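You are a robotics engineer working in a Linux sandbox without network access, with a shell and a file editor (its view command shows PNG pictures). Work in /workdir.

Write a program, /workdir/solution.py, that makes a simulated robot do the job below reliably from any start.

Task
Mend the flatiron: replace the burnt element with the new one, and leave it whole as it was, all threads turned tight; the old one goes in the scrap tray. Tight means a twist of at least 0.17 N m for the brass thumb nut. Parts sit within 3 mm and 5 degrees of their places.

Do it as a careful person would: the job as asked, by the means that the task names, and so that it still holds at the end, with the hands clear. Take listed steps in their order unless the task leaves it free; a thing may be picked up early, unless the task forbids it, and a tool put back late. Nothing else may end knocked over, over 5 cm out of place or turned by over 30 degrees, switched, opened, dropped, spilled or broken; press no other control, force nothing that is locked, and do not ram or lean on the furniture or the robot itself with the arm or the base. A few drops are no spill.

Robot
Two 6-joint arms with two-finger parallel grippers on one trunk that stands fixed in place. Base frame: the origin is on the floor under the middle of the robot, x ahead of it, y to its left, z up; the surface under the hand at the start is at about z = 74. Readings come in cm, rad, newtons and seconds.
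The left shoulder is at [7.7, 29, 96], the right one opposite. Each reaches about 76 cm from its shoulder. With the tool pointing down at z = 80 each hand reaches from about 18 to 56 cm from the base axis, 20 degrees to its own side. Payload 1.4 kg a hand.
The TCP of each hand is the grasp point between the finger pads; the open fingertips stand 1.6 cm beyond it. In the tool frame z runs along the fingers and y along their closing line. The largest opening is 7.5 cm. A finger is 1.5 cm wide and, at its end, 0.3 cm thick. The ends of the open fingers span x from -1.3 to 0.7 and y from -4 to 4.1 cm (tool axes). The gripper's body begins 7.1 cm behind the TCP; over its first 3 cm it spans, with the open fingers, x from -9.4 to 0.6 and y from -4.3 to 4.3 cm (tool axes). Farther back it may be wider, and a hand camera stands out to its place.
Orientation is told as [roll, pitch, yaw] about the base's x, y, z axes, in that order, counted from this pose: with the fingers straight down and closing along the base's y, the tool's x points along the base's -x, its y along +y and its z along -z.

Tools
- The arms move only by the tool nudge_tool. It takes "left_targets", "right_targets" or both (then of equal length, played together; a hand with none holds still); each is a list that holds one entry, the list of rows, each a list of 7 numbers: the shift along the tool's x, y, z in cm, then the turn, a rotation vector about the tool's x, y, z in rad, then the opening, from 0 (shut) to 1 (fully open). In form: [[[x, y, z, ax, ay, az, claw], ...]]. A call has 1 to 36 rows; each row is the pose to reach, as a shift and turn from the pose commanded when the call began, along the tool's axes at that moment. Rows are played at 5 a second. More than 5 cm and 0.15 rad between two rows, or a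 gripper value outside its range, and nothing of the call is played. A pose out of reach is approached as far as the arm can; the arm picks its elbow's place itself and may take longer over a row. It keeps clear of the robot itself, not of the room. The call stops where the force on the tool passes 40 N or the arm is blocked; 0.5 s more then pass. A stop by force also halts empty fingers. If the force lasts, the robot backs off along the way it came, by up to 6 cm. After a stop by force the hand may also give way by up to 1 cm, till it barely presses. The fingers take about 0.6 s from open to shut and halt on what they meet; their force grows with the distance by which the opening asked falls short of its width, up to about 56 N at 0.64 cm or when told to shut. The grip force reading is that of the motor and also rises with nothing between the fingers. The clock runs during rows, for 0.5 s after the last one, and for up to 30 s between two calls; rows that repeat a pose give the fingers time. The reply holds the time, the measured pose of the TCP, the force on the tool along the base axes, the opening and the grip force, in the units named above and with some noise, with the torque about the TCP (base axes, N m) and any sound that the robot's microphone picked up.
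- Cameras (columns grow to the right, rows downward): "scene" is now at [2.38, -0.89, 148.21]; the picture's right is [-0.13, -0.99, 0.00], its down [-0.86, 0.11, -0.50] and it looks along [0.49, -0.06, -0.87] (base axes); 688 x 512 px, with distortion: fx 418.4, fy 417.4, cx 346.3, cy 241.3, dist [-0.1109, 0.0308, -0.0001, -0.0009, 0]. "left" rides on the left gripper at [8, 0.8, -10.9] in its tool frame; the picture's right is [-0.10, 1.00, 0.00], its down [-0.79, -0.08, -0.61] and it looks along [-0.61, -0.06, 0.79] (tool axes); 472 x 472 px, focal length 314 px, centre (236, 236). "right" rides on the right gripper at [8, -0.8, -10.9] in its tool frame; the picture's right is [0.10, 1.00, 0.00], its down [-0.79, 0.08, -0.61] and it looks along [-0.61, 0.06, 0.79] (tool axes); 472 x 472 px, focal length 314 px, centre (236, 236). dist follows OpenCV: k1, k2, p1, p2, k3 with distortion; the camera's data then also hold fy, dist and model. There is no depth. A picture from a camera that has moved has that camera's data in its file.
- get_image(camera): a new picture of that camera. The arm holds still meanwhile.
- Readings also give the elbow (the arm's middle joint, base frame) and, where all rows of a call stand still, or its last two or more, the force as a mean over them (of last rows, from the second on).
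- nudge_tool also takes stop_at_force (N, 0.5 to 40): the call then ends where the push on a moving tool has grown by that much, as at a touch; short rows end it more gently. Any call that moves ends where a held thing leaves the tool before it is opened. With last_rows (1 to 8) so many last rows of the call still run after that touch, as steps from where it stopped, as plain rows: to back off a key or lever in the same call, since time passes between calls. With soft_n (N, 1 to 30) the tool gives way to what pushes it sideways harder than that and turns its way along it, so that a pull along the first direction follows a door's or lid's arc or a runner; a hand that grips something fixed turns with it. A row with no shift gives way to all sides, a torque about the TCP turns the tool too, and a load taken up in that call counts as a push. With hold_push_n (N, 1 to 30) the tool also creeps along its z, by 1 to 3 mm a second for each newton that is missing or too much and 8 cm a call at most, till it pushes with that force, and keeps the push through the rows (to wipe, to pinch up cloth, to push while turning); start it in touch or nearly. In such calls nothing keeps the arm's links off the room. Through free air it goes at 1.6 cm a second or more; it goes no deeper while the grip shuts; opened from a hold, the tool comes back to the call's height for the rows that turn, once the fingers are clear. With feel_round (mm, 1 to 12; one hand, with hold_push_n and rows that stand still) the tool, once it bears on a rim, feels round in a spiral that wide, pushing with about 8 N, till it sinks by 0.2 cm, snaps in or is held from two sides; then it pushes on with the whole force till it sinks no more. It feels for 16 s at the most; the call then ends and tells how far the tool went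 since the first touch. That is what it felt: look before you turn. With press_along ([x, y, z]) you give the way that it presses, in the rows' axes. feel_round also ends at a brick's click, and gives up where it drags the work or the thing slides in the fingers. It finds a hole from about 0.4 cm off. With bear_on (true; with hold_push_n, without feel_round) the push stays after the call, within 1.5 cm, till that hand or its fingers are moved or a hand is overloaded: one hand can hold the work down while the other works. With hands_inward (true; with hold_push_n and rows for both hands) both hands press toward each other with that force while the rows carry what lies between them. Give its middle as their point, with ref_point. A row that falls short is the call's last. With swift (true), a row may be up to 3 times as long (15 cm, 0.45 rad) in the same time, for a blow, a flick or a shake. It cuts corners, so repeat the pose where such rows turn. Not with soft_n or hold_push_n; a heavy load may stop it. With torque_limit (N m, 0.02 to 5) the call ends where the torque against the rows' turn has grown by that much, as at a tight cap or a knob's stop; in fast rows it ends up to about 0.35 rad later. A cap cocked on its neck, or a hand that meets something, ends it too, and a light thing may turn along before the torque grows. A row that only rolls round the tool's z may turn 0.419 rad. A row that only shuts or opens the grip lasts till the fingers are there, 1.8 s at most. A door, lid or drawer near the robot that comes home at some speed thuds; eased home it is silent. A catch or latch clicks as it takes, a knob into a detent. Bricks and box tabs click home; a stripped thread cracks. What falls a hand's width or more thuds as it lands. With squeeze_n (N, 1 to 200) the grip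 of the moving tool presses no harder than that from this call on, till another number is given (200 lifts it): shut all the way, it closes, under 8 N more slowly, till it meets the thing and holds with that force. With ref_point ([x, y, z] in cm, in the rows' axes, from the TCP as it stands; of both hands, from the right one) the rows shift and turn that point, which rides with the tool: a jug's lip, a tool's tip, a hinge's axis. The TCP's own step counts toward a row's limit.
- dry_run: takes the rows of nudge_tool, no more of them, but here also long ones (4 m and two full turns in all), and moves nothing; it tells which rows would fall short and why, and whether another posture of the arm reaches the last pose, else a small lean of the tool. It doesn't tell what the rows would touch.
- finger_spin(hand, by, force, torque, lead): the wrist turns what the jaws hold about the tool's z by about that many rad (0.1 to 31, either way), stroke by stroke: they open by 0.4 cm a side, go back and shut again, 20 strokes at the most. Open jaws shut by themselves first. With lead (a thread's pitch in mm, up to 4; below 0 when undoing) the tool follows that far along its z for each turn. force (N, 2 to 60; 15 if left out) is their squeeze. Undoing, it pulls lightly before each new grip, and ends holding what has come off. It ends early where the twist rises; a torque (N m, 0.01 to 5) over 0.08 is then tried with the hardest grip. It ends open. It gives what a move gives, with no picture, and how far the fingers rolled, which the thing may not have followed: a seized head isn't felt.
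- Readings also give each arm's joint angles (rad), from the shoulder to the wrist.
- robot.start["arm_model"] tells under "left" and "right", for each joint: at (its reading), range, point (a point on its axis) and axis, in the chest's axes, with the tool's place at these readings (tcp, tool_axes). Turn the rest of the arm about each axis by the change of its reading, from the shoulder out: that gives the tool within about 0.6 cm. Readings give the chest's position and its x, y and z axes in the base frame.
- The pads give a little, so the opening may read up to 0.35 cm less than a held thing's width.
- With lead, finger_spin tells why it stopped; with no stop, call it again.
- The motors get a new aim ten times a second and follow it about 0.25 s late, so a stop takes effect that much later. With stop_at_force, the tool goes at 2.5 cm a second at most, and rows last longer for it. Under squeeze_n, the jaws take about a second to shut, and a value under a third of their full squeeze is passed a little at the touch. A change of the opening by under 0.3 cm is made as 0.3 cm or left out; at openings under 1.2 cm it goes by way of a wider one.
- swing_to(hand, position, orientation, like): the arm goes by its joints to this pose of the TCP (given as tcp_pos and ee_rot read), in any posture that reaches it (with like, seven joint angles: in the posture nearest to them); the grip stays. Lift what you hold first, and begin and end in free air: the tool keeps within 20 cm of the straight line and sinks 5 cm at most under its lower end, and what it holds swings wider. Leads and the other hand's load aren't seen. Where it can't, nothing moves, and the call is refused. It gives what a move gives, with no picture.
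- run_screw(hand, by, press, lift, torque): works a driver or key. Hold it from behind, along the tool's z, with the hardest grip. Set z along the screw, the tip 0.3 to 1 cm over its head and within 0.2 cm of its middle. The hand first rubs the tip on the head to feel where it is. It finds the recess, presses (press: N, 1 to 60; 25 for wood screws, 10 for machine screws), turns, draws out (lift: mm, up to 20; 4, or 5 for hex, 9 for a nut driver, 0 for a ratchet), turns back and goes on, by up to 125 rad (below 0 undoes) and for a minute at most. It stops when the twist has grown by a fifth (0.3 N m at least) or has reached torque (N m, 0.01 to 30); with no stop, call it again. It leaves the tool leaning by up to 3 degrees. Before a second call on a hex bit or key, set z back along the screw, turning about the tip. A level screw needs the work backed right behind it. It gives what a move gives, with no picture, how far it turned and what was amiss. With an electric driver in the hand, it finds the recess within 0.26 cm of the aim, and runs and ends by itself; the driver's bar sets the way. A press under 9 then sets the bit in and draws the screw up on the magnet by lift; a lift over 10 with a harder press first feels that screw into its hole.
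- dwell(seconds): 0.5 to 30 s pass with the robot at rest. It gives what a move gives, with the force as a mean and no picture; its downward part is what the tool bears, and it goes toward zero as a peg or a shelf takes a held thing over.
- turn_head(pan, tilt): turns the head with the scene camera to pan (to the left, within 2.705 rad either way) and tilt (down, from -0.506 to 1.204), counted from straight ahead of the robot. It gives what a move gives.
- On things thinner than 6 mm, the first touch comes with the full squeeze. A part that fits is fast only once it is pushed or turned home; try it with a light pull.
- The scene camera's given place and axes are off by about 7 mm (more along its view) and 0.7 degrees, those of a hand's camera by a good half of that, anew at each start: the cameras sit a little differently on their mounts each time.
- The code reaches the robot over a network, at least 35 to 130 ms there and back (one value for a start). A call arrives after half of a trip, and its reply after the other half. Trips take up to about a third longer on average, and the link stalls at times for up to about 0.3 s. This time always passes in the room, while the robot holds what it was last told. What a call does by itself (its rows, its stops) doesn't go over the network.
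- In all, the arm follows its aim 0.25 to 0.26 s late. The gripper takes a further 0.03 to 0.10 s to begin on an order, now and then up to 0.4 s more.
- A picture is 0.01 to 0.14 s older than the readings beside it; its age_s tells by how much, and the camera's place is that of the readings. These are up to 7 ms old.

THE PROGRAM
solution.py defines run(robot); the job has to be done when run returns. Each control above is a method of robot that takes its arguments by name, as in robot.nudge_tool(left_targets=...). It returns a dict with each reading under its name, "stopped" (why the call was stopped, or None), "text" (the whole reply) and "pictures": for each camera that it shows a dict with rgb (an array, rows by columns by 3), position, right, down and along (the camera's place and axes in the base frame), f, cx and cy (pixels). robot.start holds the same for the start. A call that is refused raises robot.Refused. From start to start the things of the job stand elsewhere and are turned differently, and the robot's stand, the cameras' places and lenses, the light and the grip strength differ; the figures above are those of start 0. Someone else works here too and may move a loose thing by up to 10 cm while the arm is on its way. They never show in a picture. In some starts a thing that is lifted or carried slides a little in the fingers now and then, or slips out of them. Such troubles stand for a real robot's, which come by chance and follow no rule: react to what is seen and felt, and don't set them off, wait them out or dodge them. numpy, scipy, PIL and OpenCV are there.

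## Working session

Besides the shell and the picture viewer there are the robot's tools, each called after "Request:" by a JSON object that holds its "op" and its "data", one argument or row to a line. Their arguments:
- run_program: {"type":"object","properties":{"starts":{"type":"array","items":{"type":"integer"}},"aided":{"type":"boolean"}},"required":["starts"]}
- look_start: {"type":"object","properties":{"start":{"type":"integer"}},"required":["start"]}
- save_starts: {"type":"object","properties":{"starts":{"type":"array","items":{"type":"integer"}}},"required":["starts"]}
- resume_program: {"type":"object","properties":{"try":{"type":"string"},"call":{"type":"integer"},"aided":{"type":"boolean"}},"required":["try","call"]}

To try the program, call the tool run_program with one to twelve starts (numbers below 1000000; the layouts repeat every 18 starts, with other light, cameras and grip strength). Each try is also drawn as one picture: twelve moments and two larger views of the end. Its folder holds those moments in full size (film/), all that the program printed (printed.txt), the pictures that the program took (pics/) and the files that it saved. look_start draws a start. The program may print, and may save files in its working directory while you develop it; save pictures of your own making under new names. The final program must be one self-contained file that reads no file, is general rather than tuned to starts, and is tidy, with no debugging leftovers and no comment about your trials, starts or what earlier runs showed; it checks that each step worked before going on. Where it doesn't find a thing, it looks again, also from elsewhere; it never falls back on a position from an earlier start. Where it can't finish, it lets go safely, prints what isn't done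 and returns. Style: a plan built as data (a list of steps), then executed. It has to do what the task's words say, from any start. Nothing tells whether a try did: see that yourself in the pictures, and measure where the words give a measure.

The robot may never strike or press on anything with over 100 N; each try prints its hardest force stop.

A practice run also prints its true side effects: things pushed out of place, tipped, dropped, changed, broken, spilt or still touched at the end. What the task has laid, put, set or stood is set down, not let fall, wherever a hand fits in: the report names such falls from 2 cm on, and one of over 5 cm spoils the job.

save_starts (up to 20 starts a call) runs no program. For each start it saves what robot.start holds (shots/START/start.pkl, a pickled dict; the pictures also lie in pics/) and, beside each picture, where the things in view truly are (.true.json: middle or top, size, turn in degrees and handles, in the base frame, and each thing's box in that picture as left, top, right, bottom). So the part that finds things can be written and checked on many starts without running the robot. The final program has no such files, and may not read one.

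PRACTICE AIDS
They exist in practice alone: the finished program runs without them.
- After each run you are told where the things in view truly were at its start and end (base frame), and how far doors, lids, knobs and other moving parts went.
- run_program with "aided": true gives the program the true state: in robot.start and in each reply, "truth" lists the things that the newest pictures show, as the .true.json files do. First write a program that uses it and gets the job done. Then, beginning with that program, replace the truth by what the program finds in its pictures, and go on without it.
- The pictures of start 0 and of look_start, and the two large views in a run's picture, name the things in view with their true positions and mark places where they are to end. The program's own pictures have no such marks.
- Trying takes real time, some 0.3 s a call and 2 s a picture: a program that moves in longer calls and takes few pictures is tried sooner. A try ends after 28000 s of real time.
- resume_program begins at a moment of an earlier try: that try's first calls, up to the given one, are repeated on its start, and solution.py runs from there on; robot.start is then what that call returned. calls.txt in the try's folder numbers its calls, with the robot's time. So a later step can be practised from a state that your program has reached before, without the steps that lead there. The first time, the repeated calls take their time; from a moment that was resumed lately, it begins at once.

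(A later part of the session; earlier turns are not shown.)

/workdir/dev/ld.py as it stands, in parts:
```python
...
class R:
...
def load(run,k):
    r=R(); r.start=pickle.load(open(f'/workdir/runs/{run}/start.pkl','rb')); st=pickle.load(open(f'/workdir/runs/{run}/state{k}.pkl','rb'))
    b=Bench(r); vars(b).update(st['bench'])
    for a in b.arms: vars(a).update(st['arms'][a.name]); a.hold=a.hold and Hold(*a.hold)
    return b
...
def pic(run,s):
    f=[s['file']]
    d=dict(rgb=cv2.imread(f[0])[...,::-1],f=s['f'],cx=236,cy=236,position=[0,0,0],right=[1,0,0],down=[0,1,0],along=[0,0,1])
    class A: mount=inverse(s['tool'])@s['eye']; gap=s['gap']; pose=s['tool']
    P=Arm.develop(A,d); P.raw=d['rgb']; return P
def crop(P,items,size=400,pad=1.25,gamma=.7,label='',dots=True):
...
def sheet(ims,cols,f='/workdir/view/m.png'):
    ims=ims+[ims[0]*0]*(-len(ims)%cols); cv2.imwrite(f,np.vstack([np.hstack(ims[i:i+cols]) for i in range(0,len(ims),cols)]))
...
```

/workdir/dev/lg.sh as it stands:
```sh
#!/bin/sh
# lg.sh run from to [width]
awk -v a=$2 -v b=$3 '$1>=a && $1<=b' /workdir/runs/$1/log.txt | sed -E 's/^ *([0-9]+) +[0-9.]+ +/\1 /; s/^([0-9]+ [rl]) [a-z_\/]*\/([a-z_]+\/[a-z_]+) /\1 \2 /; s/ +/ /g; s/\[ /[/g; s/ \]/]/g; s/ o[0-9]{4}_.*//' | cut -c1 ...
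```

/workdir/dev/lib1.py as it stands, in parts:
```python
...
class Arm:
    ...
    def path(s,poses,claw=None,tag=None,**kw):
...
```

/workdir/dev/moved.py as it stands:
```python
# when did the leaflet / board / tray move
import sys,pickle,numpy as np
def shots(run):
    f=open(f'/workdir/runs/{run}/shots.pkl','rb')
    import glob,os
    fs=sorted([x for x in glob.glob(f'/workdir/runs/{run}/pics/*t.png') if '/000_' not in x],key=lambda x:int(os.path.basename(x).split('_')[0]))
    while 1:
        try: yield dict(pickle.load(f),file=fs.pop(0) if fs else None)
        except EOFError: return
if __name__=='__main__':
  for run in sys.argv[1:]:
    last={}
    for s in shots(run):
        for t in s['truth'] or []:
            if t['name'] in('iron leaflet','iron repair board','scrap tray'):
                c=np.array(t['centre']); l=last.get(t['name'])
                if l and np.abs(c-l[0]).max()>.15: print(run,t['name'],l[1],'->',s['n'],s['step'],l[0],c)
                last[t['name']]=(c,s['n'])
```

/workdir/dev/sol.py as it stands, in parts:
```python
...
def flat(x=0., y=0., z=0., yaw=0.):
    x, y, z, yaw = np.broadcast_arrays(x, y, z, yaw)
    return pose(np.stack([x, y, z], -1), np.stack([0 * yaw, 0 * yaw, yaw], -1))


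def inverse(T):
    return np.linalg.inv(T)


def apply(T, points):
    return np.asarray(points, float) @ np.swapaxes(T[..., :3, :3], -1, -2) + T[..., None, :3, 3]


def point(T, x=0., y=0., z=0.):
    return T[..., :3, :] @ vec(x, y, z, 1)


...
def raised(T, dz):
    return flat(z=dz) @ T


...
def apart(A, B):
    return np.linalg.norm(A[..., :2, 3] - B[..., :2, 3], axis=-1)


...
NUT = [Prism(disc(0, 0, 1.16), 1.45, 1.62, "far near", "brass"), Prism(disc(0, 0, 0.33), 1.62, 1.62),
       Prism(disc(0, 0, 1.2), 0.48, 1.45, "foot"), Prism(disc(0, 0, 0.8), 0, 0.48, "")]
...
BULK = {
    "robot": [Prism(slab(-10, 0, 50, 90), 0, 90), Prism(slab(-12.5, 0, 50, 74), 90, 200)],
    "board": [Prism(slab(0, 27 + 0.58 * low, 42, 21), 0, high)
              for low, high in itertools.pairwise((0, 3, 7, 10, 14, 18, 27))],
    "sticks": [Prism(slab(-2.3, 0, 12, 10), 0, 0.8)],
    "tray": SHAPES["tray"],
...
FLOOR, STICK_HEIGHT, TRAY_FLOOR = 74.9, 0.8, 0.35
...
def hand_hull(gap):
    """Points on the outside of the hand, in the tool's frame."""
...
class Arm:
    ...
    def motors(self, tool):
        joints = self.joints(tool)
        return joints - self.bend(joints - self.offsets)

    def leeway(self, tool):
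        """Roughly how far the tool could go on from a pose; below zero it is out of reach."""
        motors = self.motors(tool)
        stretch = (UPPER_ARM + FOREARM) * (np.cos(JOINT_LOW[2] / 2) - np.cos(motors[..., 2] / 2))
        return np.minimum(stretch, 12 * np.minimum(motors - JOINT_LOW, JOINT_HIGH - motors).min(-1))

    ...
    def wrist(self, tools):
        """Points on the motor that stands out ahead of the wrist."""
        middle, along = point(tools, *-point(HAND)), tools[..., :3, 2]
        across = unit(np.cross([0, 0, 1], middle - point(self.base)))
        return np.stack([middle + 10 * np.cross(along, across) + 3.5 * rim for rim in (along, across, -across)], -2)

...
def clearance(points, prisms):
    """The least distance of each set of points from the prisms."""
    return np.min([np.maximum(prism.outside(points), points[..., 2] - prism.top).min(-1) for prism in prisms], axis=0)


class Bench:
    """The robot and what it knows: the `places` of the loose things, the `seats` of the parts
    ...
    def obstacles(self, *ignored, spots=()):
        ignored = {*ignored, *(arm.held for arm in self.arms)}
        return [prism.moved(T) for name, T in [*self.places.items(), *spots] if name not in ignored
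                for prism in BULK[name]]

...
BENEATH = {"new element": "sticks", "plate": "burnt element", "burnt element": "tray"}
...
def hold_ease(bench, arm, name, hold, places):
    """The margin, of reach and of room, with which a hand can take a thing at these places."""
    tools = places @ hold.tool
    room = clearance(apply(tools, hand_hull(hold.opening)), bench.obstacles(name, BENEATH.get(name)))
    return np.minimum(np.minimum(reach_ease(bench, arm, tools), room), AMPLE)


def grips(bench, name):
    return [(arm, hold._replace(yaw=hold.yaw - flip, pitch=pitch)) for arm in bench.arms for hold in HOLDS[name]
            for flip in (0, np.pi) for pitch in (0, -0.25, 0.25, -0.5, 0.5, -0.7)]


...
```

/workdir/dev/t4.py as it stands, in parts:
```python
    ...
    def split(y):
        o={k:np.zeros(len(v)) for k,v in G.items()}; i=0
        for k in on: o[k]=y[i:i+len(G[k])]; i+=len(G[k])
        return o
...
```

View /workdir/view/m.png

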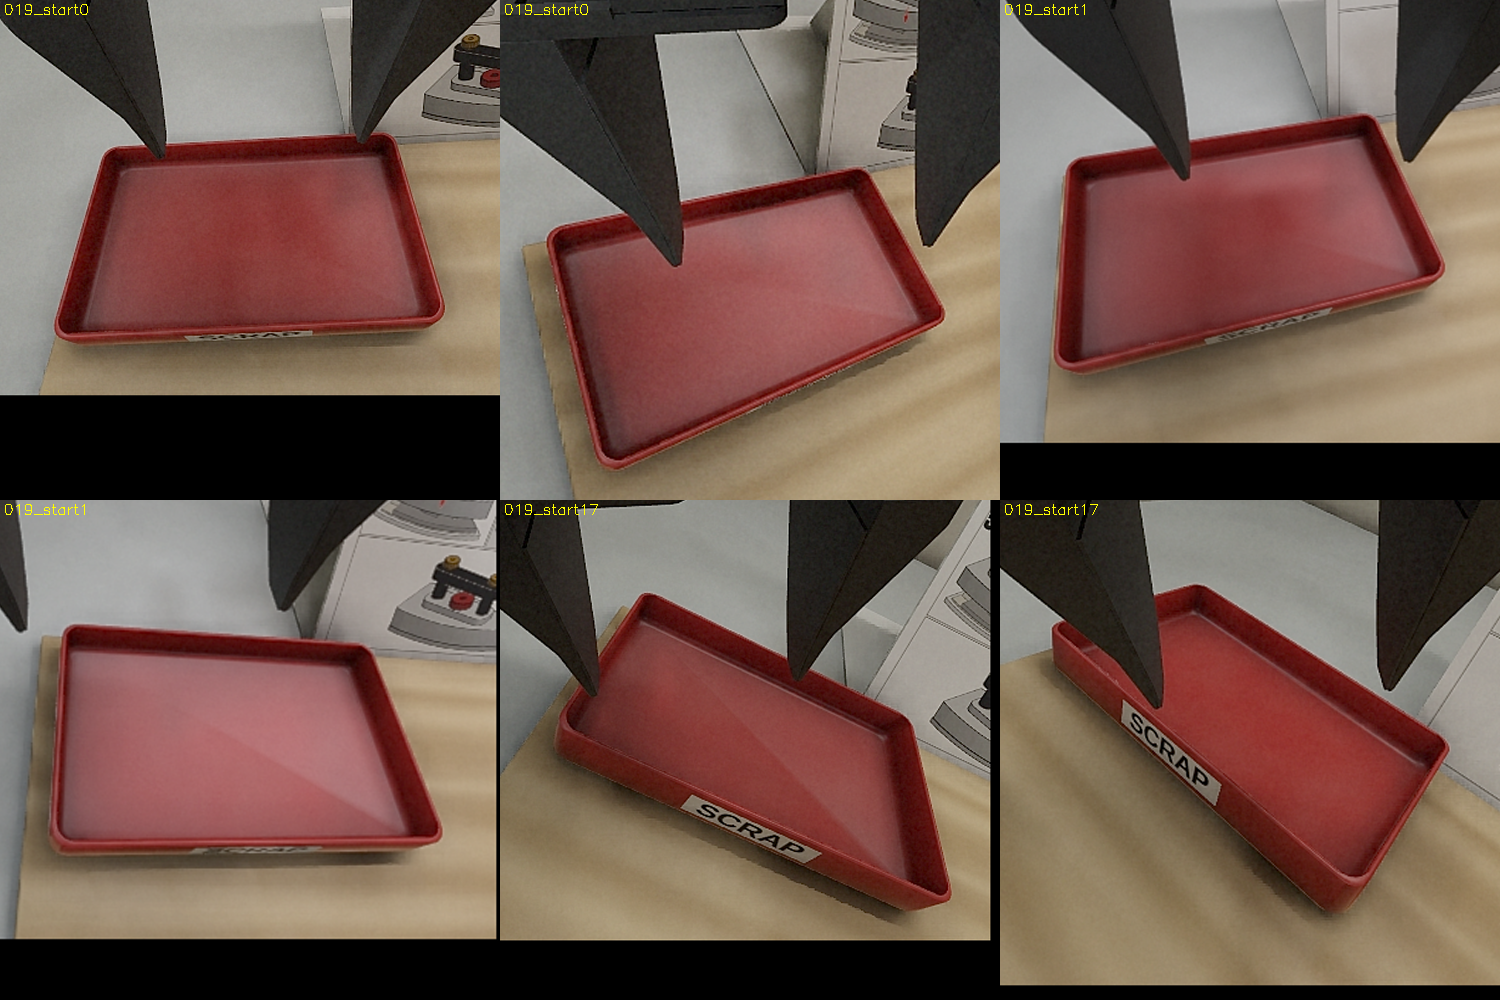

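```bash
cd /workdir/dev; cat > t22.py <<'E'
from ld import *
b=load('020_start50',21)
print([np.degrees(a.offsets) for a in b.arms],[point(a.base) for a in b.arms])
b.places['tray']=flat(71.65,2.35,74.9,np.radians(-137.7))
goals=b.places["tray"] @ flat(yaw=[0, np.pi]) @ flat(0.2, z=TRAY_FLOOR)
name='burnt element'
G=grips(b,name)
for gi,g in enumerate(goals):
  rows=[]
  for arm,hold in G:
    tool=g@hold.tool
    room=clearance(apply(tool, hand_hull(hold.opening)), b.obstacles(name, BENEATH.get(name)))
    wr=clearance(apply(inverse(b.places["board"]), arm.wrist(tool)), BULK["board"])
    rows.append((hold_ease(b,arm,name,hold,g)-abs(hold.pitch),arm.name,round(hold.yaw,2),hold.pitch,np.array([arm.leeway(tool),arm.leeway(raised(tool,5)),room,wr]),arm.motors(tool)))
  for r in sorted(rows,key=lambda r:-r[0])[:5]: print(gi,round(r[0],2),*r[1:])
E
python t22.py; cat t8.py
```

```text
[array([ 0.44,  0.62, -0.1 , -6.19, -0.6 , -2.92]), array([ 0.94,  1.63, -0.57, -0.52,  2.25, -6.16])] [array([  4.71, -30.55,  96.63]), array([ 6.5 , 30.64, 96.51])]
0 -2.28 left 3.14 0 [-2.28 -2.28  5.71 22.08] [-0.28  1.49  0.01  1.65 -0.04 -0.89]
0 -2.28 left 0.0 0 [-2.28 -2.28  5.81 12.21] [-0.38  1.48  0.01  1.65 -0.04  2.15]
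0 -2.28 left 1.57 0 [-2.28 -2.28  9.7  16.88] [-0.36  1.49  0.01  1.65 -0.04  0.6 ]
0 -2.38 right 3.14 0 [-2.38 -2.38  5.71 28.49] [ 0.49  1.51  0.    1.74  0.   -0.19]
0 -2.38 right 1.57 0 [-2.38 -2.38  9.7  23.71] [0.43 1.51 0.   1.74 0.   1.32]
1 -2.28 left 3.14 0 [-2.28 -2.28  3.18  3.07] [-0.6   1.48  0.01  1.66 -0.04  1.93]
1 -2.28 left 0.0 0 [-2.28 -2.28  3.19  4.5 ] [-0.47  1.48  0.01  1.65 -0.04 -1.09]
1 -2.28 left -1.57 0 [-2.28 -2.28  1.61  1.23] [-0.55  1.48  0.01  1.65 -0.04  0.4 ]
1 -2.38 right 0.0 0 [-2.38 -2.38  3.19 12.16] [ 0.44  1.5   0.    1.75  0.   -0.24]
1 -2.38 right 1.57 0 [-2.38 -2.38  1.4   9.56] [ 0.48  1.49  0.    1.76  0.   -1.77]
# kinematic mock: planner and logic only
import sys,json,pickle,time; sys.path.insert(0,'dev')
import sol; from sol import *
np.set_printoptions(precision=1,suppress=True,linewidth=200)
def truth(s):
    t={}
    for c in('left','right','scene'):
        for th in json.load(open(f'shots/{s}/pics/000_{c}.true.json'))['things']: t[th['name']]=th
    t.setdefault('scrap tray',dict(centre=[70.3,2.2],yaw=-138))
    return {k:flat(*t[n]['centre'][:2],z,np.radians(t[n]['yaw'])) for k,n,z in[('board','iron repair board',74.9),('soleplate','soleplate',74.9),('tray','scrap tray',74.9),('new element','new element',75.7),('sticks','new element',74.9)]}
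class Mock:
    class Refused(Exception): pass
    def __init__(s,n): s.start=pickle.load(open(f'shots/{n}/start.pkl','rb')); s.t=0; s.calls=0; s.o=dict(s.start); s.T={a:downward(*s.start[a+'_tcp_pos'],*s.start[a+'_ee_rot'][::-1]) for a in('left','right')}
    def swing_to(s,**k): return s.o
    def nudge_tool(s,**k):
        a='left' if 'left_targets' in k else 'right'; rows=np.array(k[a+'_targets'][0]); P=pose(np.vstack([[0,0,0],rows[:,:3]]),np.vstack([[0,0,0],rows[:,3:6]]))
        d=np.array([step_between(A,B) for A,B in zip(P,P[1:])]); m=3 if k.get('swift') else 1
        if np.linalg.norm(d[:,:3],axis=1).max()>5*m or np.linalg.norm(d[:,3:],axis=1).max()>.15*m: raise RuntimeError(f'long row {np.linalg.norm(d[:,:3],axis=1)} {np.linalg.norm(d[:,3:],axis=1)*100}')
        s.T[a]=s.T[a]@P[-1]; s.t+=.6+.2*len(rows); s.calls+=1
        s.o[a+'_tcp_pos']=s.T[a][:3,3]; s.o[a+'_ee_rot']=Rotation.from_matrix(s.T[a][:3,:3]@np.diag([-1,1,-1])).as_euler('xyz'); s.o[a+'_finger_gap']=max(rows[-1,6]*7.5,2.4); s.o[a+'_wrist_torque']=[0,0,.8]
        return s.o
Arm.sag=lambda a,m:0*m
lo=sol.lay_out; LM=[]
def lay(b,c,x): o=lo(b,c,x); LM.append(o[0]); lay.n=[len(v) for v in c.values()]; return o
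sol.lay_out=lay
def main(n):
    LM.clear()
    r=Mock(n); b=Bench(r); b.places.update(truth(n)); b.home=b.places['soleplate']; out=[]
    Arm.photograph=lambda a:a.develop(a.robot.start['pictures'][a.name])
    sol.recognise=lambda *a,**k:True; sol.sits=lambda *a:True; sol.check_grasp=lambda b,a:a.photograph(); sol.fit=lambda s,g,*a:(g,1,1)
    def grip(a,name,h,sq=0):
        a.set_fingers(0)
        if h not in HOLDS[name][:1] or name=='soleplate' or a.name=='left': out.append(f'{name[:4]}:{a.name[0]}{h.yaw:.1f}/{h.pitch}')
    sol.grip=grip; sol.lower=lambda a,p,s:a.glide(p@inverse(a.grasp))
    for title,f,*args in PLAN:
        t=time.time()
        try:
            if f in(find_things,measure_things): continue
            if f is calibrate_arms:
                for a in b.arms: g=a.given_mount; tour(b,a); a.given_mount=g
                locate(b,b.right,'soleplate'); locate(b,b.right,'new element'); continue
            f(b,*args)
            if f is arrange: out.append(f'arr {time.time()-t:.0f}s {len(LM)} {max(LM):.1f} {lay.n[:4]} iron {b.spots["soleplate"][:2,3]} {np.degrees(yaw_of(b.spots["soleplate"])):.0f}'); pickle.dump((b.places,b.spots),open(f'/tmp/lay{n}.pkl','wb'))
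        except Trouble as e: out.append(f'!! {title}: {e}'); break
    print(n,round(r.t),r.calls,' '.join(out),flush=True)
if __name__=='__main__':
    for n in sys.argv[1:]: main(int(n))
```

```bash
cd /workdir/dev; cat > t23.py <<'E'
from ld import *
import os
B=[]
for f in sorted(glob.glob('/workdir/runs/02*/start.pkl'))+sorted(glob.glob('/workdir/shots/*/start.pkl')):
    r=R(); r.start=pickle.load(open(f,'rb')); b=Bench(r); B.append(np.r_[point(b.right.base),point(b.left.base)])
    n=int(''.join(c for c in f.split('/')[-2].split('start')[-1] if c.isdigit()))
    if n%18==14: print(n,B[-1])
B=np.array(B); print(B.mean(0),B.std(0),B.min(0),B.max(0))
E
python t23.py; grep -h -A1 "SEE soleplate True" ../runs/020_start50/log.txt | sed -n 1,8p | cut -c1-110;  grep -h "SEE tray" ../runs/020_start50/log.txt ../runs/019_start14/log.txt| awk '$1<200' | cut -c1-100; grep -h "T scrap tray" ../runs/019_start14/log.txt | head -1; python - <<'E'
import pickle
s=pickle.load(open('/workdir/runs/020_start50/start.pkl','rb')); m=s['arm_model']['right']; print(m['range'],m['at'])
E
```

```text
50 [  6.02 -30.01  95.97   6.02  29.99  95.97]
14 [  6.01 -30.01  95.98   6.01  29.99  95.98]
[  6. -30.  96.   6.  30.  96.] [0.01 0.01 0.01 0.01 0.01 0.01] [  5.98 -30.02  95.97   5.98  29.98  95.97] [  6.02 -29.97  96.02   6.02  30.03  96.02]
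   5    6.7 SEE soleplate True [42.91 -3.51 74.91 y-140.4 t[ 0. -0.]] d [42.91 -3.51 74.91][   0.     0.  -140
   5    6.7       T soleplate [42.7, -3.7, 80.9] -140.0 0 [74.9, 86.9]
--
  86  116.4 SEE soleplate True [43.91 -3.73 73.83 y-138.7 t[ 0.7 -0.2]] d [ 1.   -0.22 -1.07][0.2 0.7 1.7] sco
  86  116.4       T soleplate [42.7, -3.7, 80.9] -140.0 0 [74.9, 86.9]
--
  88  120.8 SEE soleplate True [43.71 -3.28 74.91 y-140.1 t[-0. -0.]] d [-0.2   0.45  1.08][-0.2 -0.7 -1.4] sc
  88  120.8       T soleplate [42.7, -3.7, 80.9] -140.0 0 [74.9, 86.9]
   5    6.7 SEE tray True [70.83 2.52 74.89 y-138.2 t[0. 0.]] d [70.83  2.52 74.89][  -0.     0.  -1
  88  120.8 SEE tray True [72.32 2.87 74.90 y-138.1 t[-0. -0.]] d [1.5  0.35 0.01][ 0.  -0.   0.1] s
   5    6.2 SEE tray True [69.66 3.14 74.90 y-137.9 t[0. 0.]] d [69.66  3.14 74.9 ][  -0.    -0.  -1
  88  118.1 SEE tray True [72.08 2.54 74.89 y-137.6 t[0. 0.]] d [ 2.42 -0.6  -0.01][0.  0.  0.3] sco
[[-2.58309, 3.01942], [-1.53589, 2.05949], [0.0, 0.0], [0.03491, 3.05433], [-1.53589, 1.53589], [0.03491, 3.10669], [-2.05949, 2.05949]] [0.50999, 0.22288, 0.0, 1.47725, 1.45578, 1.57551, 0.50562]
```

```bash
cd /workdir/dev; cat src/45_calibration.py; cat > t23.py <<'E'
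from ld import *
import os
for run in sorted(os.listdir('/workdir/runs')):
    if run[:3] not in('019','020'): continue
    b=load(run,5); 
    tr={}
    for s in shots(run):
        if s['step'].startswith(('measure','calib')):
            for t in s['truth'] or []: tr[t['name']]=t
    it=np.array(tr['soleplate']['centre'][:2]); et=np.array(tr['new element']['centre'][:2])
    e=point(b.places['new element'],-.17)[:2]
    print(run,point(b.right.base)-[6,-30,96],point(b.left.base)-[6,30,96],np.degrees(b.right.offsets).round(1),'range err iron %.1f el %.1f'%(apart(b.right.base,b.home)-np.linalg.norm(it-[6,-30]),np.linalg.norm(e-point(b.right.base)[:2])-np.linalg.norm(et-[6,-30])),'dist err %.2f'%(np.linalg.norm(e-b.home[:2,3])-np.linalg.norm(et-it)))
E
python t23.py
```

```text
# ------------------------------------------------------------------------------- calibration

def features(picture):
    """Keypoints of a picture as rays in the camera's frame, and their descriptors."""
    grey = cv2.cvtColor(picture.rgb, cv2.COLOR_RGB2GRAY)
    grey = np.clip(grey * 150 / np.median(grey[picture.free > 0]), 0, 255).astype(np.uint8)
    sift = cv2.SIFT_create(contrastThreshold=0.02, sigma=1.3, enable_precise_upscale=True)
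    keys, descriptors = sift.detectAndCompute(grey, cv2.erode(picture.free, np.ones((9, 9), np.uint8)))
    if len(keys) < 20:
        return np.zeros((2, 3)), np.zeros((2, 128), np.float32)
    small = np.array([key.size < 14 for key in keys])
    bent = (np.array([key.pt for key in keys])[small] - picture.centre) / picture.focal
    rays = cv2.undistortPoints(bent[:, None], np.eye(3), picture.dist)[:, 0]
    return np.c_[rays, np.ones(len(rays))], descriptors[small]


def matches(pictures):
    """Rays to the same spot from two pictures: the pictures' numbers and the rays, pair by pair."""
    found, numbers, rays = [features(picture) for picture in pictures], [], []
    for i, j in itertools.combinations(range(len(pictures)), 2):
        pairs = np.array([(found[i][0][best.queryIdx], found[j][0][best.trainIdx])
                          for best, next_best in cv2.BFMatcher().knnMatch(found[i][1], found[j][1], k=2)
                          if best.distance < 0.7 * next_best.distance])
        if len(pairs) >= 15:
            agree = cv2.findEssentialMat(pairs[:, 0, :2].copy(), pairs[:, 1, :2].copy(), np.eye(3),
                                         cv2.RANSAC, 0.99, 0.0025)[1]
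            if agree is not None and agree.sum() >= 12:
                rays.extend(pairs[agree.ravel() > 0])
                numbers.extend([(i, j)] * int(agree.sum()))
    return np.array(numbers), np.array(rays)


def ray_misses(eyes, numbers, rays):
    """The angles by which matched rays fail to meet."""
    first, second = np.einsum("nkab,nkb->kna", eyes[numbers][..., :3, :3], unit(rays))
    baseline = eyes[numbers[:, 0], :3, 3] - eyes[numbers[:, 1], :3, 3]
    one, other = np.cross(baseline, first), np.cross(baseline, second)
    return (one * second).sum(1) / np.sqrt((one ** 2 + other ** 2).sum(1))


def mount_from_fingers(arm, pictures):
    """The pose of a hand's camera on its tool. In the mean of many pictures only the fingers are sharp."""
    mean = Picture({**arm.robot.start["pictures"][arm.name], "rgb": np.mean([p.rgb for p in pictures], 0)}, arm.mount)
    shift, share, _ = fit([Wire(finger[:7]) for finger in fingers(arm.gap)], np.eye(4), [mean],
                          [0.6] * 3 + [0.008] * 3, (30, 20, 15, 10, 6, 4, 3, 2))
    if share < 0.8:
        raise Trouble(f"the {arm.name} camera doesn't show the fingers")
    return inverse(shift) @ arm.mount


def calibrate(scene, views):
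    """Set the offsets of the arms' joints so that all pictures agree; gives the scene camera's error."""
    numbers, rays = matches([scene] + [picture for pictures in views.values() for picture in pictures])
    if len(rays) < 500:
        raise Trouble("the pictures have too little in common")
    numbers, rays = (column[::1 + len(rays) // 8000] for column in (numbers, rays))
    motors = {arm: arm.motors(np.array([picture.tool for picture in views[arm]])) for arm in views}
    mounts = {arm: arm.mount for arm in views}
    spread = np.repeat([0.7, 0.012] + [0.02, 0.045, 0.05, 0.004, 0.7] * len(views), 3)

    def misses(unknowns):
        values = unknowns * spread
        eyes = [scene.given @ pose(values[:3], values[3:6])]
        for arm, own in zip(views, values[6:].reshape(-1, 15)):
            arm.offsets, arm.mount = own[:6], pose(own[6:9], own[9:12]) @ mounts[arm]
            eyes.extend(pose(own[12:]) @ arm.forward(motors[arm] + arm.bend(motors[arm])) @ arm.mount)
        return ray_misses(np.array(eyes), numbers, rays)

    best = np.zeros(len(spread))
    for scale in (0.05, 0.01, 0.003, 0.0015):
        best = least_squares(lambda x: np.r_[np.arctan(misses(x) / scale) * np.sqrt(600 / len(rays)), x],
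                             best, max_nfev=10).x
    if np.median(np.abs(misses(best))) > 0.003:
        raise Trouble("the pictures don't agree")
    for arm, own in zip(views, (best * spread)[6:].reshape(-1, 15)):
        arm.shift(pose(own[12:]))
    return pose(*(best * spread)[:6].reshape(2, 3))
019_start0 [-0.65  0.26  0.44] [-0.17  0.1   0.34] [ 0.9  1.5 -0.  -0.1  1.3 -0.3] range err iron 0.0 el 0.0 dist err 0.20
019_start1 [-0.68 -0.45  0.49] [ 0.64  0.28 -0.13] [-0.4  1.2  0.3 -0.7 -3.9 -0.6] range err iron 0.2 el -0.0 dist err 0.04
019_start14 [-1.28 -0.36  0.67] [0.4  0.4  0.81] [ 0.2  0.9  0.2 -6.9 -0.6 -3.1] range err iron 2.3 el 2.4 dist err 0.23
019_start17 [-0.65 -0.27  0.72] [0.21 0.34 0.59] [ 0.2  1.2  0.1 -2.2 -0.7 -3.3] range err iron 0.7 el 0.8 dist err 0.14
019_start2 [ 0.35  0.41 -0.  ] [-1.43  0.46  0.13] [-0.3  0.5  0.1  0.6  0.8  1. ] range err iron -0.2 el -0.1 dist err 0.09
019_start3 [ 1.14  0.15 -0.07] [-1.3   0.53  0.98] [ 0.   1.4 -0.8  4.4 -1.1 -0. ] range err iron -1.0 el -1.4 dist err 0.09
019_start4 [-0.53  0.18  0.5 ] [0.11 0.23 0.01] [ 0.5  1.3 -0.  -1.1  1.8  1.2] range err iron 0.2 el 0.5 dist err 0.11
019_start7 [-0.1   0.25  0.33] [-0.91  0.01  1.12] [-0.   1.  -0.2 -1.2  2.3  1.6] range err iron 0.6 el 0.7 dist err 0.07
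019_start8 [0.03 0.08 0.33] [-1.11  0.48  0.18] [-0.5  1.3 -0.1  1.4 -1.3 -0.4] range err iron -0.3 el -0.7 dist err 0.05
019_start9 [-0.25  0.27  0.19] [-0.74  0.24  0.45] [ 0.   1.  -0.2 -0.6  1.4  1.3] range err iron 0.2 el 0.3 dist err 0.15
020_start41 [-1.37 -0.07 -0.01] [0.32 0.32 0.02] [ 0.3  2.2 -1.5 -3.7 -0.3  2.5] range err iron 2.0 el 2.1 dist err 0.24
020_start42 [-0.85  0.08  0.57] [0.34 0.01 1.11] [-0.2  1.4  0.1 -2.4 -0.6  0.4] range err iron 0.8 el 0.8 dist err 0.08
020_start44 [ 0.1  -0.17  0.06] [-0.92  0.44 -0.16] [-0.4  1.3 -0.4  1.8 -1.4 -0. ] range err iron -0.3 el -0.8 dist err 0.00
020_start46 [ 0.01 -0.13 -0.21] [ 0.09  0.69 -0.19] [-0.6  0.4  0.3  3.7 -1.3 -1.4] range err iron -1.7 el -1.1 dist err 0.25
020_start47 [-0.69  0.03  0.24] [-0.19  0.28  0.49] [-0.9  1.  -0.3 -2.5 -1.9  0. ] range err iron 1.0 el 1.1 dist err 0.12
020_start48 [ 0.04 -0.13  0.62] [-1.27  0.44 -0.32] [-0.2  1.6  0.5 -0.5  2.3 -1.9] range err iron -0.3 el -0.2 dist err -0.04
020_start49 [-0.08 -0.11 -0.19] [0.03 0.03 0.4 ] [-0.5  1.2 -0.2  2.5 -0.  -1. ] range err iron -0.9 el -0.9 dist err -0.06
020_start50 [-1.29 -0.55  0.63] [0.5  0.64 0.51] [ 0.4  0.6 -0.1 -6.2 -0.6 -2.9] range err iron 2.3 el 2.3 dist err 0.19
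020_start51 [-0.97 -0.23  0.68] [ 0.63  0.53 -0.39] [ 0.1  1.3  0.3 -0.3 -1.3  2.4] range err iron 0.3 el -0.1 dist err 0.08
020_start52 [-0.45 -0.31  0.71] [0.04 0.32 0.15] [ 0.2  1.6  0.8 -1.2 -0.5  0.4] range err iron 0.1 el -0.0 dist err 0.05
```

```bash
cd /workdir; sh dev/lg.sh 020_start48 735 800 200 | grep -v -E " T (sole|new|chrome|red|black|iron|scrap|burnt|therm|dark)" | awk '{if ($2!="r" && $2!="l") print; else if ($1>770) print}' | head -70
```

```text
735 SEE front nut False [36.78 -29.12 74.90 y-96.2 t[-0. -0.]] d [0.34 -0.05 -0.][0. -0. 0.] score [0.61 0.56 0.41] share [0.6 0.42 0.57 0.59 0.38] view [1. 1. 1. 1. 1.] 0.1s
735 T brass thumb nut [47.1, -13.2, 75.7] 56.0 0 [74.9, 76.5]
735 T brass thumb nut [37.2, -28.1, 75.9] 102.0 39 [74.3, 77.6]
735 TROUBLE the front nut is not to be seen
735 RECOVER
735 T brass thumb nut [47.1, -13.2, 75.7] 56.0 0 [74.9, 76.5]
735 T brass thumb nut [37.2, -28.1, 75.9] 102.0 39 [74.3, 77.6]
744 SEE front nut False [36.46 -28.88 74.90 y-96.2 t[-0. -0.]] d [0.02 0.19 0.][0. -0. -0.] score [0.53 0.43 0.32] share [0.61 0.37 0.37 0.61 0.43] view [1. 1. 1. 1. 1.] 0.1s
744 T brass thumb nut [47.1, -13.2, 75.7] 56.0 0 [74.9, 76.5]
744 T brass thumb nut [37.2, -28.1, 75.9] 102.0 39 [74.3, 77.6]
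746 SEE front nut True [36.83 -29.01 74.90 y-96.2 t[-0. 0.]] d [0.38 0.06 0.][-0. 0. -0.] score [0.75 0.56 0.51] share [1. 0.7 0.59 0.77 0.7] view [1. 1. 1. 1. 1.] 0.1s
746 T brass thumb nut [47.1, -13.2, 75.7] 56.0 0 [74.9, 76.5]
746 T brass thumb nut [37.2, -28.1, 75.9] 102.0 39 [74.3, 77.6]
752 SEE front nut True [36.43 -29.02 74.90 y-96.2 t[0. -0.]] d [-0.4 -0.02 -0.][0. 0. 0.] score [0.8 0.5 0.41] share [0.59 0.31 0.22 0.49 0.55] view [1. 1. 1. 1. 1.] 0.1s
752 T brass thumb nut [47.1, -13.2, 75.7] 56.0 0 [74.9, 76.5]
752 T brass thumb nut [37.2, -28.1, 75.9] 102.0 39 [74.3, 77.6]
756 SEE front nut True [36.28 -29.07 74.90 y-96.2 t[0. -0.]] d [-0.15 -0.05 -0.][0. 0. 0.] score [0.72 0.48 0.42] share [0.58 0.35 0.31 0.55 0.6] view [1. 1. 1. 1. 1.] 0.1s
756 T brass thumb nut [47.1, -13.2, 75.7] 56.0 0 [74.9, 76.5]
756 T brass thumb nut [37.2, -28.1, 75.9] 102.0 39 [74.3, 77.6]
764 GRASP front nut d [-0.13 0.07 -0.07][0. -0. 0.] nom [-0.19 0.07 -0.08][-0.1 -0.2 0.1] share [0.49 0.56 0.42 0.27 0.25 0.18 0.48 0.52 0.41 0.41 0.42 0.33 0.32 0.21 0.23 0.24 0.24 0.2] [36.12 -29.15
764 T brass thumb nut [47.1, -13.2, 75.7] 56.0 0 [74.9, 76.5]
764 T brass thumb nut [37.0, -28.2, 78.9] 101.0 39 [77.3, 80.5]
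767 GRASP front nut d [0.01 -0. 0.][-0. -0. -0.] nom [-0.18 0.06 -0.08][-0.1 -0.3 0.1] share [0.54 0.61 0.49 0.61 0.59 0.58 0.21 0.22 0.19 0.62 0.6 0.59 0.57 0.63 0.46 0.13 0.16 0.14] [37.25 -18.89 77
767 T brass thumb nut [47.1, -13.2, 75.7] 56.0 0 [74.9, 76.5]
767 T brass thumb nut [38.0, -18.0, 78.3] 95.0 40 [76.7, 79.9]
770 LOWER front nut [-0.10 0.13 -0.07 y0.0 t[0.1 0.]]
770 T brass thumb nut [47.1, -13.2, 75.7] 56.0 0 [74.9, 76.5]
770 T brass thumb nut [38.1, -17.6, 75.9] 95.0 40 [74.3, 77.6]
771 r set_down/let_go 1 [37.85 -18.70 76.93 y168.0 t[-27. 5.8]] lag [0.02 -0.03 0.05][-0. -0.1 0.] F [-1.0, 0.8, 0.2] tw 0.01 g 2.37 49.8
772 r let_go/set_fingers 1 [37.83 -18.67 76.90 y168.0 t[-27. 5.9]] lag [0. 0.01 0.03][0.1 -0.1 -0.1] F [0.5, -0.1, 0.3] tw -0.03 g 3.78 0.0
773 r glide/steer 3 [37.77 -18.65 78.87 y167.9 t[-27.1 5.9]] lag [-0.06 0.03 -0.26][0.1 -0. -0.1] F [0.9, 0.0, 0.1] tw -0.01 g 3.78 0.1
774 r glide/steer 3 [37.67 -18.64 81.23 y167.9 t[-27.4 5.9]] lag [-0.22 0.05 -0.43][0.1 0.4 -0.1] F [0.3, -0.4, 0.4] tw -0.03 g 3.78 0.1
775 r glance/snapshot 1 [37.67 -18.64 81.22 y167.9 t[-27.4 5.9]] lag [-0.22 0.05 -0.44][0.1 0.4 -0.1] F [-0.2, 0.1, -0.3] tw 0.01 g 3.78 0.0
776 SEE front nut True [37.41 -18.51 74.88 y-102.2 t[-0.1 -0.1]] d [-0.17 0.07 -0.][-0. 0. 0.] score [0.76 0.47 0.42] share [0.69 0.3 0.2 0.67 0.69] view [1. 1. 1. 1. 1.] 0.1s
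776 T brass thumb nut [47.1, -13.2, 75.7] 56.0 0 [74.9, 76.5]
776 T brass thumb nut [38.1, -17.6, 75.9] 95.0 40 [74.3, 77.6]
777 r travel/swing 6 [37.42 -18.69 81.46 y167.6 t[-0.2 0.3]] lag [0.02 -0.18 -0.07][0.2 0.3 -0.2] F [1.4, 0.0, -0.4] tw 0.01 g 3.78 0.0
778 r glance/snapshot 1 [37.40 -18.69 81.45 y167.6 t[-0.2 0.3]] lag [-0. -0.18 -0.08][0.2 0.3 -0.2] F [0.4, -0.2, -1.1] tw 0.05 g 3.78 0.1
779 SEE front nut True [37.66 -18.53 74.88 y-102.2 t[-0.1 -0.1]] d [0.24 -0.02 0.][-0. -0. -0.] score [0.69 0.54 0.38] share [0.55 0.41 0.55 0.55 0.55] view [1. 1. 1. 1. 1.] 0.1s
779 T brass thumb nut [47.1, -13.2, 75.7] 56.0 0 [74.9, 76.5]
779 T brass thumb nut [38.1, -17.6, 75.9] 95.0 40 [74.3, 77.6]
780 r glide/steer 1 [37.74 -18.44 81.69 y167.7 t[0.2 0.4]] lag [-0.03 -0.15 0.06][0.4 0.2 -0.3] F [-1.1, -0.7, 0.7] tw 0.01 g 3.78 0.2
781 r glide/steer 3 [37.87 -18.31 79.60 y167.7 t[0.4 0.3]] lag [0.14 0.02 0.3][0.5 0. -0.3] F [0.2, -0.5, 0.5] tw 0.01 g 3.78 0.1
782 r glide/steer 3 [37.62 -18.40 77.06 y167.8 t[0.6 0.1]] lag [0.1 0.16 0.33][0.5 -0.5 -0.3] F [-1.0, 0.5, 0.6] tw 0.01 g 3.78 0.0
783 r glide/steer 1 [37.40 -18.47 76.80 y168.1 t[-0. -0.1]] lag [-0.15 0.17 0.09][0.4 -0.2 0.] F [-0.8, -0.7, 1.0] tw 0.0 g 3.78 0.1
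784 r glide/steer 1 [37.58 -18.44 76.90 y168.1 t[0.1 -0.1]] lag [-0.14 0.25 0.03][0.2 -0.2 0.3] F [-0.1, -0.7, 0.9] tw -0.04 g 3.78 0.1
785 r grip/set_fingers 1 [37.68 -18.41 76.95 y168.1 t[0.2 -0.1]] lag [-0.04 0.28 0.09][0.3 -0.3 0.2] F [1.0, -0.1, 0.2] tw -0.05 g 2.37 50.2
786 r take/lift 1 [37.50 -18.44 77.03 y168.0 t[-0.2 -0.1]] lag [-0.18 -0.03 -0.22][-0.1 0.4 -0.1] F [0.5, 0.3, 0.0] tw 0.0 g 2.37 50.5
787 r glide/steer 2 [37.69 -18.36 78.41 y168.0 t[0.6 0.1]] lag [-0.08 0.03 -0.31][0.2 -0.1 -0.1] F [0.0, -0.5, -0.3] tw 0.02 g 2.37 50.1
788 r glide/steer 2 [37.42 -18.44 79.91 y168.1 t[-0.5 -0.2]] lag [-0.35 0. -0.35][0. 0.5 -0.] F [-1.0, -0.1, -0.7] tw -0.01 g 2.37 49.9
789 GRASP front nut d [0. 0. 0.][0. 0. 0.] nom [0.01 0. -0.07][-0.1 0.1 0.3] share [0.28 0.37 0.3 0.22 0.36 0.25 0.42 0.22 0.3 0.21 0.27 0.29 0.18 0.1 0.21 0.24 0.14 0.2] [37.26 -18.49 77.81 y-102.2 t
789 T brass thumb nut [47.1, -13.2, 75.7] 56.0 0 [74.9, 76.5]
789 T brass thumb nut [37.9, -17.5, 78.9] 96.0 40 [77.2, 80.5]
790 r travel/swing 13 [29.59 -38.89 92.73 y179.6 t[0.5 -0.6]] lag [0.23 0.11 -0.18][0. 0.1 0.2] F [-0.5, 0.6, -0.1] tw -0.02 g 2.34 50.0
791 GRASP front nut d [0. 0. 0.][0. 0. 0.] nom [0.01 0. -0.07][-0.1 0.1 0.3] share [0.38 0.34 0.39 0.35 0.38 0.24 0.47 0.39 0.38 0.36 0.35 0.45 0.12 0.16 0.22 0.1 0.22 0.14] [29.51 -38.98 90.63 y-90.7
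791 T brass thumb nut [47.1, -13.2, 75.7] 56.0 0 [74.9, 76.5]
791 T brass thumb nut [30.3, -38.0, 91.6] 104.0 43 [89.9, 93.2]
791 SEE soleplate True [29.38 -35.37 75.16 y-90.4 t[-0.3 0.4]] d [-0.16 0.09 -0.05][0.1 0.2 0.5] score [0.69 0.59 0.51] share [0.82 0.42 0.37 0.82 0.82] view [1. 1. 1. 1. 1.] 0.4s
792 r glide/steer 2 [29.37 -38.94 91.54 y179.7 t[0.8 -0.6]] lag [0.12 0.06 0.14][-0. -0.3 0.2] F [0.1, -0.9, -0.2] tw -0.01 g 2.34 50.0
793 r glide/steer 2 [29.31 -38.95 89.67 y179.7 t[0.6 -0.7]] lag [0.14 0.07 0.14][-0.2 -0.4 0.] F [-0.7, 0.3, -0.2] tw 0.01 g 2.34 50.1
794 r dab/steer 4 [29.26 -38.95 88.85 y180.0 t[0.4 -0.5]] lag [0.11 0.1 0.62][-0.2 -0.4 0.1] F [0.0, 0.0, 6.2] tw -0.02 g 2.34 49.8
795 GRASP front nut d [0. 0. 0.][0. 0. 0.] nom [0.01 0. -0.07][-0.1 0.1 0.3] share [0.39 0.41 0.44 0.32 0.35 0.3 0.46 0.31 0.46 0.39 0.32 0.18 0.28 0.3 0.29 0.24 0.29 0.36] [29.14 -39.06 86.74 y-90.3 
795 T brass thumb nut [47.1, -13.2, 75.7] 56.0 0 [74.9, 76.5]
795 T brass thumb nut [30.0, -38.1, 87.8] 105.0 43 [86.1, 89.4]
795 DEPTH front nut 0.45 [0.08 -0.16 0.95 y0.1 t[-0. 0.]]
795 T brass thumb nut [47.1, -13.2, 75.7] 56.0 0 [74.9, 76.5]
795 T brass thumb nut [30.0, -38.1, 87.8] 105.0 43 [86.1, 89.4]
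796 r dab/jiggle 10 [29.22 -39.02 88.86 y179.9 t[0.9 -0.6]] lag [0.09 0.03 0.84][0. -0.5 -0.] F [-0.7, -0.3, 5.7] tw 0.01 g 2.34 50.4
797 GRASP front nut d [0. 0. 0.][0. 0. 0.] nom [0.01 0. -0.07][-0.1 0.1 0.3] share [0.36 0.38 0.43 0.25 0.39 0.24 0.47 0.49 0.45 0.25 0.31 0.16 0.27 0.22 0.27 0.21 0.35 0.29] [29.15 -39.04 86.76 y-90.
797 T brass thumb nut [47.1, -13.2, 75.7] 56.0 0 [74.9, 76.5]
```

```bash
cd /workdir; cat runs/020_start48/printed.txt; diff -r dev/src dev/src_020 && echo same
```

```text
Couldn't take off the handle: the right arm was stopped: stopped in row 3 (right hand): the held thing left the tool; the commanded pose is now the measured one.
Couldn't take off the cover: the right arm was stopped: stopped in row 1 (right hand): the held thing left the tool; the commanded pose is now the measured one.
Couldn't tighten the front nut: the right arm was stopped: stopped in row 7 (right hand): the held thing left the tool; the commanded pose is now the measured one.
Couldn't tighten the front nut: the front nut is not to be seen.
Couldn't tighten the front nut: the front nut is not to be seen.
Couldn't tighten the front nut: row 1 steps farther than a row can; nothing moved.
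The iron is mended.
same
```

```bash
cd /workdir; sh dev/lg.sh 020_start48 746 760 200 | grep -E "^[0-9]+ ([rl] |RECOV|TROU)" | cut -c1-150; sh dev/lg.sh 020_start48 797 900 200 | grep -E "DEPTH|T brass|WIND|TIGHT" | grep -v "47.1, -13.2" | uniq | awk '{k=$1; if ($2=="DEPTH"||$2=="WIND"||$2=="TIGHT") {l=$0; getline; print l " || " $6,$7,$8,$9,$10}}' | cut -c1-150 | tail -14; sed -n 746,751p runs/020_start48/calls.txt | cut -c1-300
```

```text
747 r travel/swing 8 [39.60 -27.95 83.33 y-164.9 t[-1.5 -1.8]] lag [-0. -0.14 0.2][0.2 -0. -0.5] F [-1.7, -1.4, -0.3] tw 0.02 g 1.29 0.0
748 r views/snapshot 1 [39.61 -27.93 83.33 y-164.8 t[-1.4 -1.7]] lag [0.02 -0.12 0.2][0.2 -0.1 -0.4] F [0.1, 0.8, -0.5] tw -0.01 g 1.29 0.0
750 r travel/swing 9 [42.98 -26.67 84.29 y-115.4 t[-18.1 13.9]] lag [0.01 -0.09 0.03][-0.2 -0.3 -0.2] F [-3.0, 0.4, -0.2] tw 0.01 g 1.29 0.1
751 r views/snapshot 1 [43.02 -26.66 84.32 y-115.5 t[-18. 14.]] lag [0.04 -0.07 0.06][-0.2 -0.4 -0.2] F [-1.3, -0.1, -0.6] tw 0.0 g 1.29 0.1
753 r travel/swing 12 [37.07 -29.01 83.15 y174.4 t[-27.1 2.7]] lag [0.16 0.06 0.13][-0. -0.3 0.6] F [0.4, -0.5, -0.2] tw 0.0 g 3.81 0.0
754 r reach_for/travel 1 [37.03 -29.03 81.72 y174.3 t[-27.3 2.6]] lag [0.13 0.05 0.3][-0.1 -0.1 0.5] F [1.4, 0.7, 0.1] tw 0.02 g 3.81 0.1
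755 r glance/snapshot 1 [37.03 -29.02 81.72 y174.3 t[-27.3 2.6]] lag [0.13 0.05 0.3][-0.1 -0.1 0.5] F [0.3, -0.3, 0.3] tw 0.01 g 3.81 0.2
757 r glide/steer 1 [36.95 -29.07 81.44 y173.8 t[-27.3 2.9]] lag [0.17 0.09 0.28][-0.2 -0.2 0.5] F [-0.3, 0.7, 0.3] tw 0.01 g 3.81 0.0
758 r glide/steer 3 [36.80 -29.08 79.23 y173.7 t[-27.3 2.9]] lag [0.12 0.09 0.32][-0.2 -0.2 0.5] F [-0.7, -0.3, 0.3] tw 0.03 g 3.81 0.0
759 r glide/steer 3 [36.75 -29.15 76.96 y173.6 t[-27.5 2.9]] lag [0.11 0.06 0.36][-0.4 0. 0.4] F [1.7, 0.0, 1.7] tw 0.0 g 3.81 0.0
760 r grip/set_fingers 1 [36.69 -29.21 76.95 y174.0 t[-27.5 2.8]] lag [0.05 0. 0.34][-0.3 0.1 0.7] F [1.2, 0.4, 0.9] tw 0.03 g 2.37 49.9
824 DEPTH front nut 0.43 [0.10 -0.02 0.97 y-0.0 t[-0. 0.]] || [30.0, -38.1, 87.8] 105.0 43
826 DEPTH front nut 0.44 [0.09 -0.00 0.96 y0.2 t[-0. -0.3]] || [30.0, -38.2, 87.8] 105.0 43
833 DEPTH front nut 0.4 [-0.21 0.04 1.00 y0.1 t[-0.1 -0.6]] || [30.0, -37.9, 87.8] 104.0 43
835 DEPTH front nut 0.41 [-0.16 0.02 0.99 y0.3 t[-0.1 -0.9]] || [30.0, -37.9, 87.8] 105.0 43
844 DEPTH front nut 0.23 [0.16 0.24 1.17 y0.2 t[-0.1 -0.1]] || [30.3, -38.2, 87.9] 105.0 43
846 DEPTH front nut 0.4 [0.17 0.03 1.00 y0.3 t[0.2 0.1]] || [30.0, -38.1, 87.8] 105.0 42
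854 DEPTH front nut 0.32 [-0.10 0.10 1.08 y0.4 t[-0. -0.3]] || [30.1, -37.9, 87.7] 106.0 37
856 DEPTH front nut 0.35 [-0.01 0.12 1.05 y0.7 t[-0. -0.8]] || [30.1, -37.9, 87.7] 106.0 38
864 DEPTH front nut 0.34 [-0.05 0.13 1.06 y0.3 t[-0.1 -6.4]] || [29.9, -38.0, 87.9] 107.0 31
866 DEPTH front nut 0.09 [-0.01 0.14 1.31 y0.5 t[-0.1 -12.5]] || [29.9, -38.0, 87.9] 107.0 32
872 DEPTH front nut 0.19 [-0.24 -0.56 1.21 y0.3 t[-0.2 0.7]] || [29.6, -37.9, 87.8] 108.0 19
874 DEPTH front nut 0.7 [-0.10 -0.63 0.70 y0.8 t[-0.2 0.6]] || [29.5, -38.1, 87.2] 109.0 19
892 WIND front nut 5.14 [29.39 -35.45 75.19 y-90.1 t[-0.2 0.4]] [0.79 0.75] || [29.7, -38.1, 86.8] -85.0 0
897 WIND front nut 4.6 [29.38 -35.46 75.19 y-90.2 t[-0.2 0.4]] [0.79 0.74] || [29.7, -38.1, 86.8] 80.0 0
746 952.0 s get_image
747 954.4 s nudge_tool
748 955.2 s nudge_tool
749 955.3 s get_image
750 958.0 s nudge_tool
751 958.8 s nudge_tool
```

```bash
cd /workdir; sh dev/lg.sh 020_start48 868 892 200 | grep -E "^[0-9]+ ([rl] |RECOV|TROU)" | cut -c1-150; python - <<'E'
import sys; sys.path.insert(0,'dev')
from ld import *
run='020_start48'
S={s['n']:s for s in shots(run)}
ims=[]
for n in (732,735,741,744,749,752,756,764,779,789,791,795):
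    if n not in S: print('no',n); continue
    s=S[n]; P=pic(run,s); T=s['tool']@s['grasp'] if s['held'] else s['places']['front nut']
    ims.append(crop(P,[(NUT,T)],260,pad=2.2,label=n,dots=False))
good=[s for s in S.values() if s['held']=='rear nut' and s['step'].startswith('tighten')][:3]+[s for s in S.values() if not s['held'] and s['step'].startswith('tighten the rear')][:1]
for s in good:
    P=pic(run,s); T=s['tool']@s['grasp'] if s['held'] else s['places']['rear nut']
    ims.append(crop(P,[(NUT,T)],260,pad=2.2,label=s['n'],dots=len(ims)%2))
sheet(ims,6)
E
```

```text
869 r glide/steer 1 [29.14 -38.94 89.74 y179.5 t[-16.4 -0.2]] lag [-0.11 -0.17 -0.13][0.3 -0.6 -0.3] F [-0.8, 0.5, -0.4] tw 0.03 g 2.34 50.1
870 r glide/steer 1 [29.19 -38.74 89.56 y179.7 t[-22.3 -0.7]] lag [-0.06 -0.11 -0.14][0.2 -0.7 -0.] F [-1.6, 0.0, 0.2] tw -0.01 g 2.34 50.4
871 r dab/steer 4 [29.07 -38.75 89.02 y179.7 t[-23.1 -0.7]] lag [-0.14 -0.05 0.61][0.1 0.1 0.2] F [0.2, 0.0, 3.1] tw -0.05 g 2.34 49.8
873 r dab/jiggle 10 [28.99 -38.85 88.50 y-179.8 t[-23.1 -1.]] lag [0.05 -0.09 0.32][-0. 0.1 0.4] F [1.6, -0.7, 4.1] tw 0.01 g 2.34 49.9
875 r grip/set_fingers 1 [28.98 -38.87 88.50 y-180.0 t[-23.1 -0.9]] lag [0.04 -0.11 0.32][-0. 0.1 0.2] F [0.7, 1.1, 1.3] tw 0.0 g 2.4 12.2
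876 r stroke/turn_wrist 6 [28.98 -38.87 88.50 y-180.0 t[-23.1 -0.9]] lag [0.04 -0.11 0.32][-0. 0.1 0.2] F [0.7, 1.1, 1.3] tw 0.0 g 2.4 12.2
876 RECOVER
877 r free_hand/set_fingers 1 [28.87 -38.86 88.39 y-179.9 t[-23.2 -0.9]] lag [-0.08 -0.09 0.21][0. 0.2 0.3] F [-0.1, -0.2, -0.7] tw 0.0 g 3.69 0.0
878 r withdraw/travel 2 [28.89 -38.86 90.71 y-180.0 t[-23.4 -0.9]] lag [-0.05 -0.1 -0.34][0. 0.3 0.2] F [0.8, -0.2, -0.5] tw 0.01 g 3.69 0.1
879 r travel/swing 8 [27.08 -41.84 99.76 y152.0 t[7.9 -4.6]] lag [0.08 0.16 -0.24][-0. 0.7 0.6] F [0.7, -0.5, -0.6] tw -0.02 g 3.69 0.0
882 r travel/swing 16 [29.30 -38.99 93.06 y-104.0 t[0.1 -0.1]] lag [-0.01 -0.03 0.07][0.3 0.1 -0.6] F [0.1, -0.4, 0.0] tw -0.01 g 3.69 0.0
883 r glance/snapshot 1 [29.30 -38.99 93.06 y-104.0 t[0.1 -0.1]] lag [-0.01 -0.03 0.07][0.3 0.1 -0.6] F [1.0, -0.3, 0.5] tw -0.03 g 3.69 0.2
885 r glide/steer 1 [29.37 -39.09 93.05 y-103.1 t[0.2 -0.6]] lag [-0.09 -0.06 0.05][0.1 0.1 -0.5] F [-1.0, -0.5, -1.0] tw 0.01 g 3.69 0.0
886 r glide/steer 3 [29.59 -39.05 90.92 y-102.9 t[0.5 -0.6]] lag [0.11 -0.04 0.18][0.1 -0.2 -0.3] F [-0.1, -0.1, 0.1] tw -0.03 g 3.69 0.0
887 r glide/steer 3 [29.41 -39.01 88.63 y-102.8 t[0.1 -0.5]] lag [0.11 0. 0.28][0. -0.2 0.1] F [-0.3, 0.8, -0.4] tw 0.01 g 3.69 0.0
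888 r grip/set_fingers 1 [29.39 -39.04 88.39 y-102.8 t[0.3 -0.7]] lag [0.09 -0.03 0.04][-0.2 -0.4 0.1] F [0.1, -0.8, 0.2] tw 0.05 g 2.43 11.4
889 r stroke/turn_wrist 10 [29.48 -38.91 88.37 y62.5 t[-0. -0.2]] lag [0.07 0.14 -0.11][0.3 0.2 0.8] F [1.8, -0.4, -0.5] tw 0.04 g 2.43 10.5
890 r wind_back/set_fingers 1 [29.43 -38.92 88.36 y62.2 t[-0.3 -0.1]] lag [0.02 0.13 -0.12][0.3 0.4 0.5] F [-0.2, 0.1, -0.6] tw -0.01 g 3.84 0.1
891 r wind_back/turn_wrist 10 [29.54 -39.15 88.49 y-104.0 t[0.1 -0.4]] lag [0.13 -0.09 0.01][0.1 0.1 -0.5] F [1.6, -1.7, 0.6] tw 0.0 g 3.84 0.1
```

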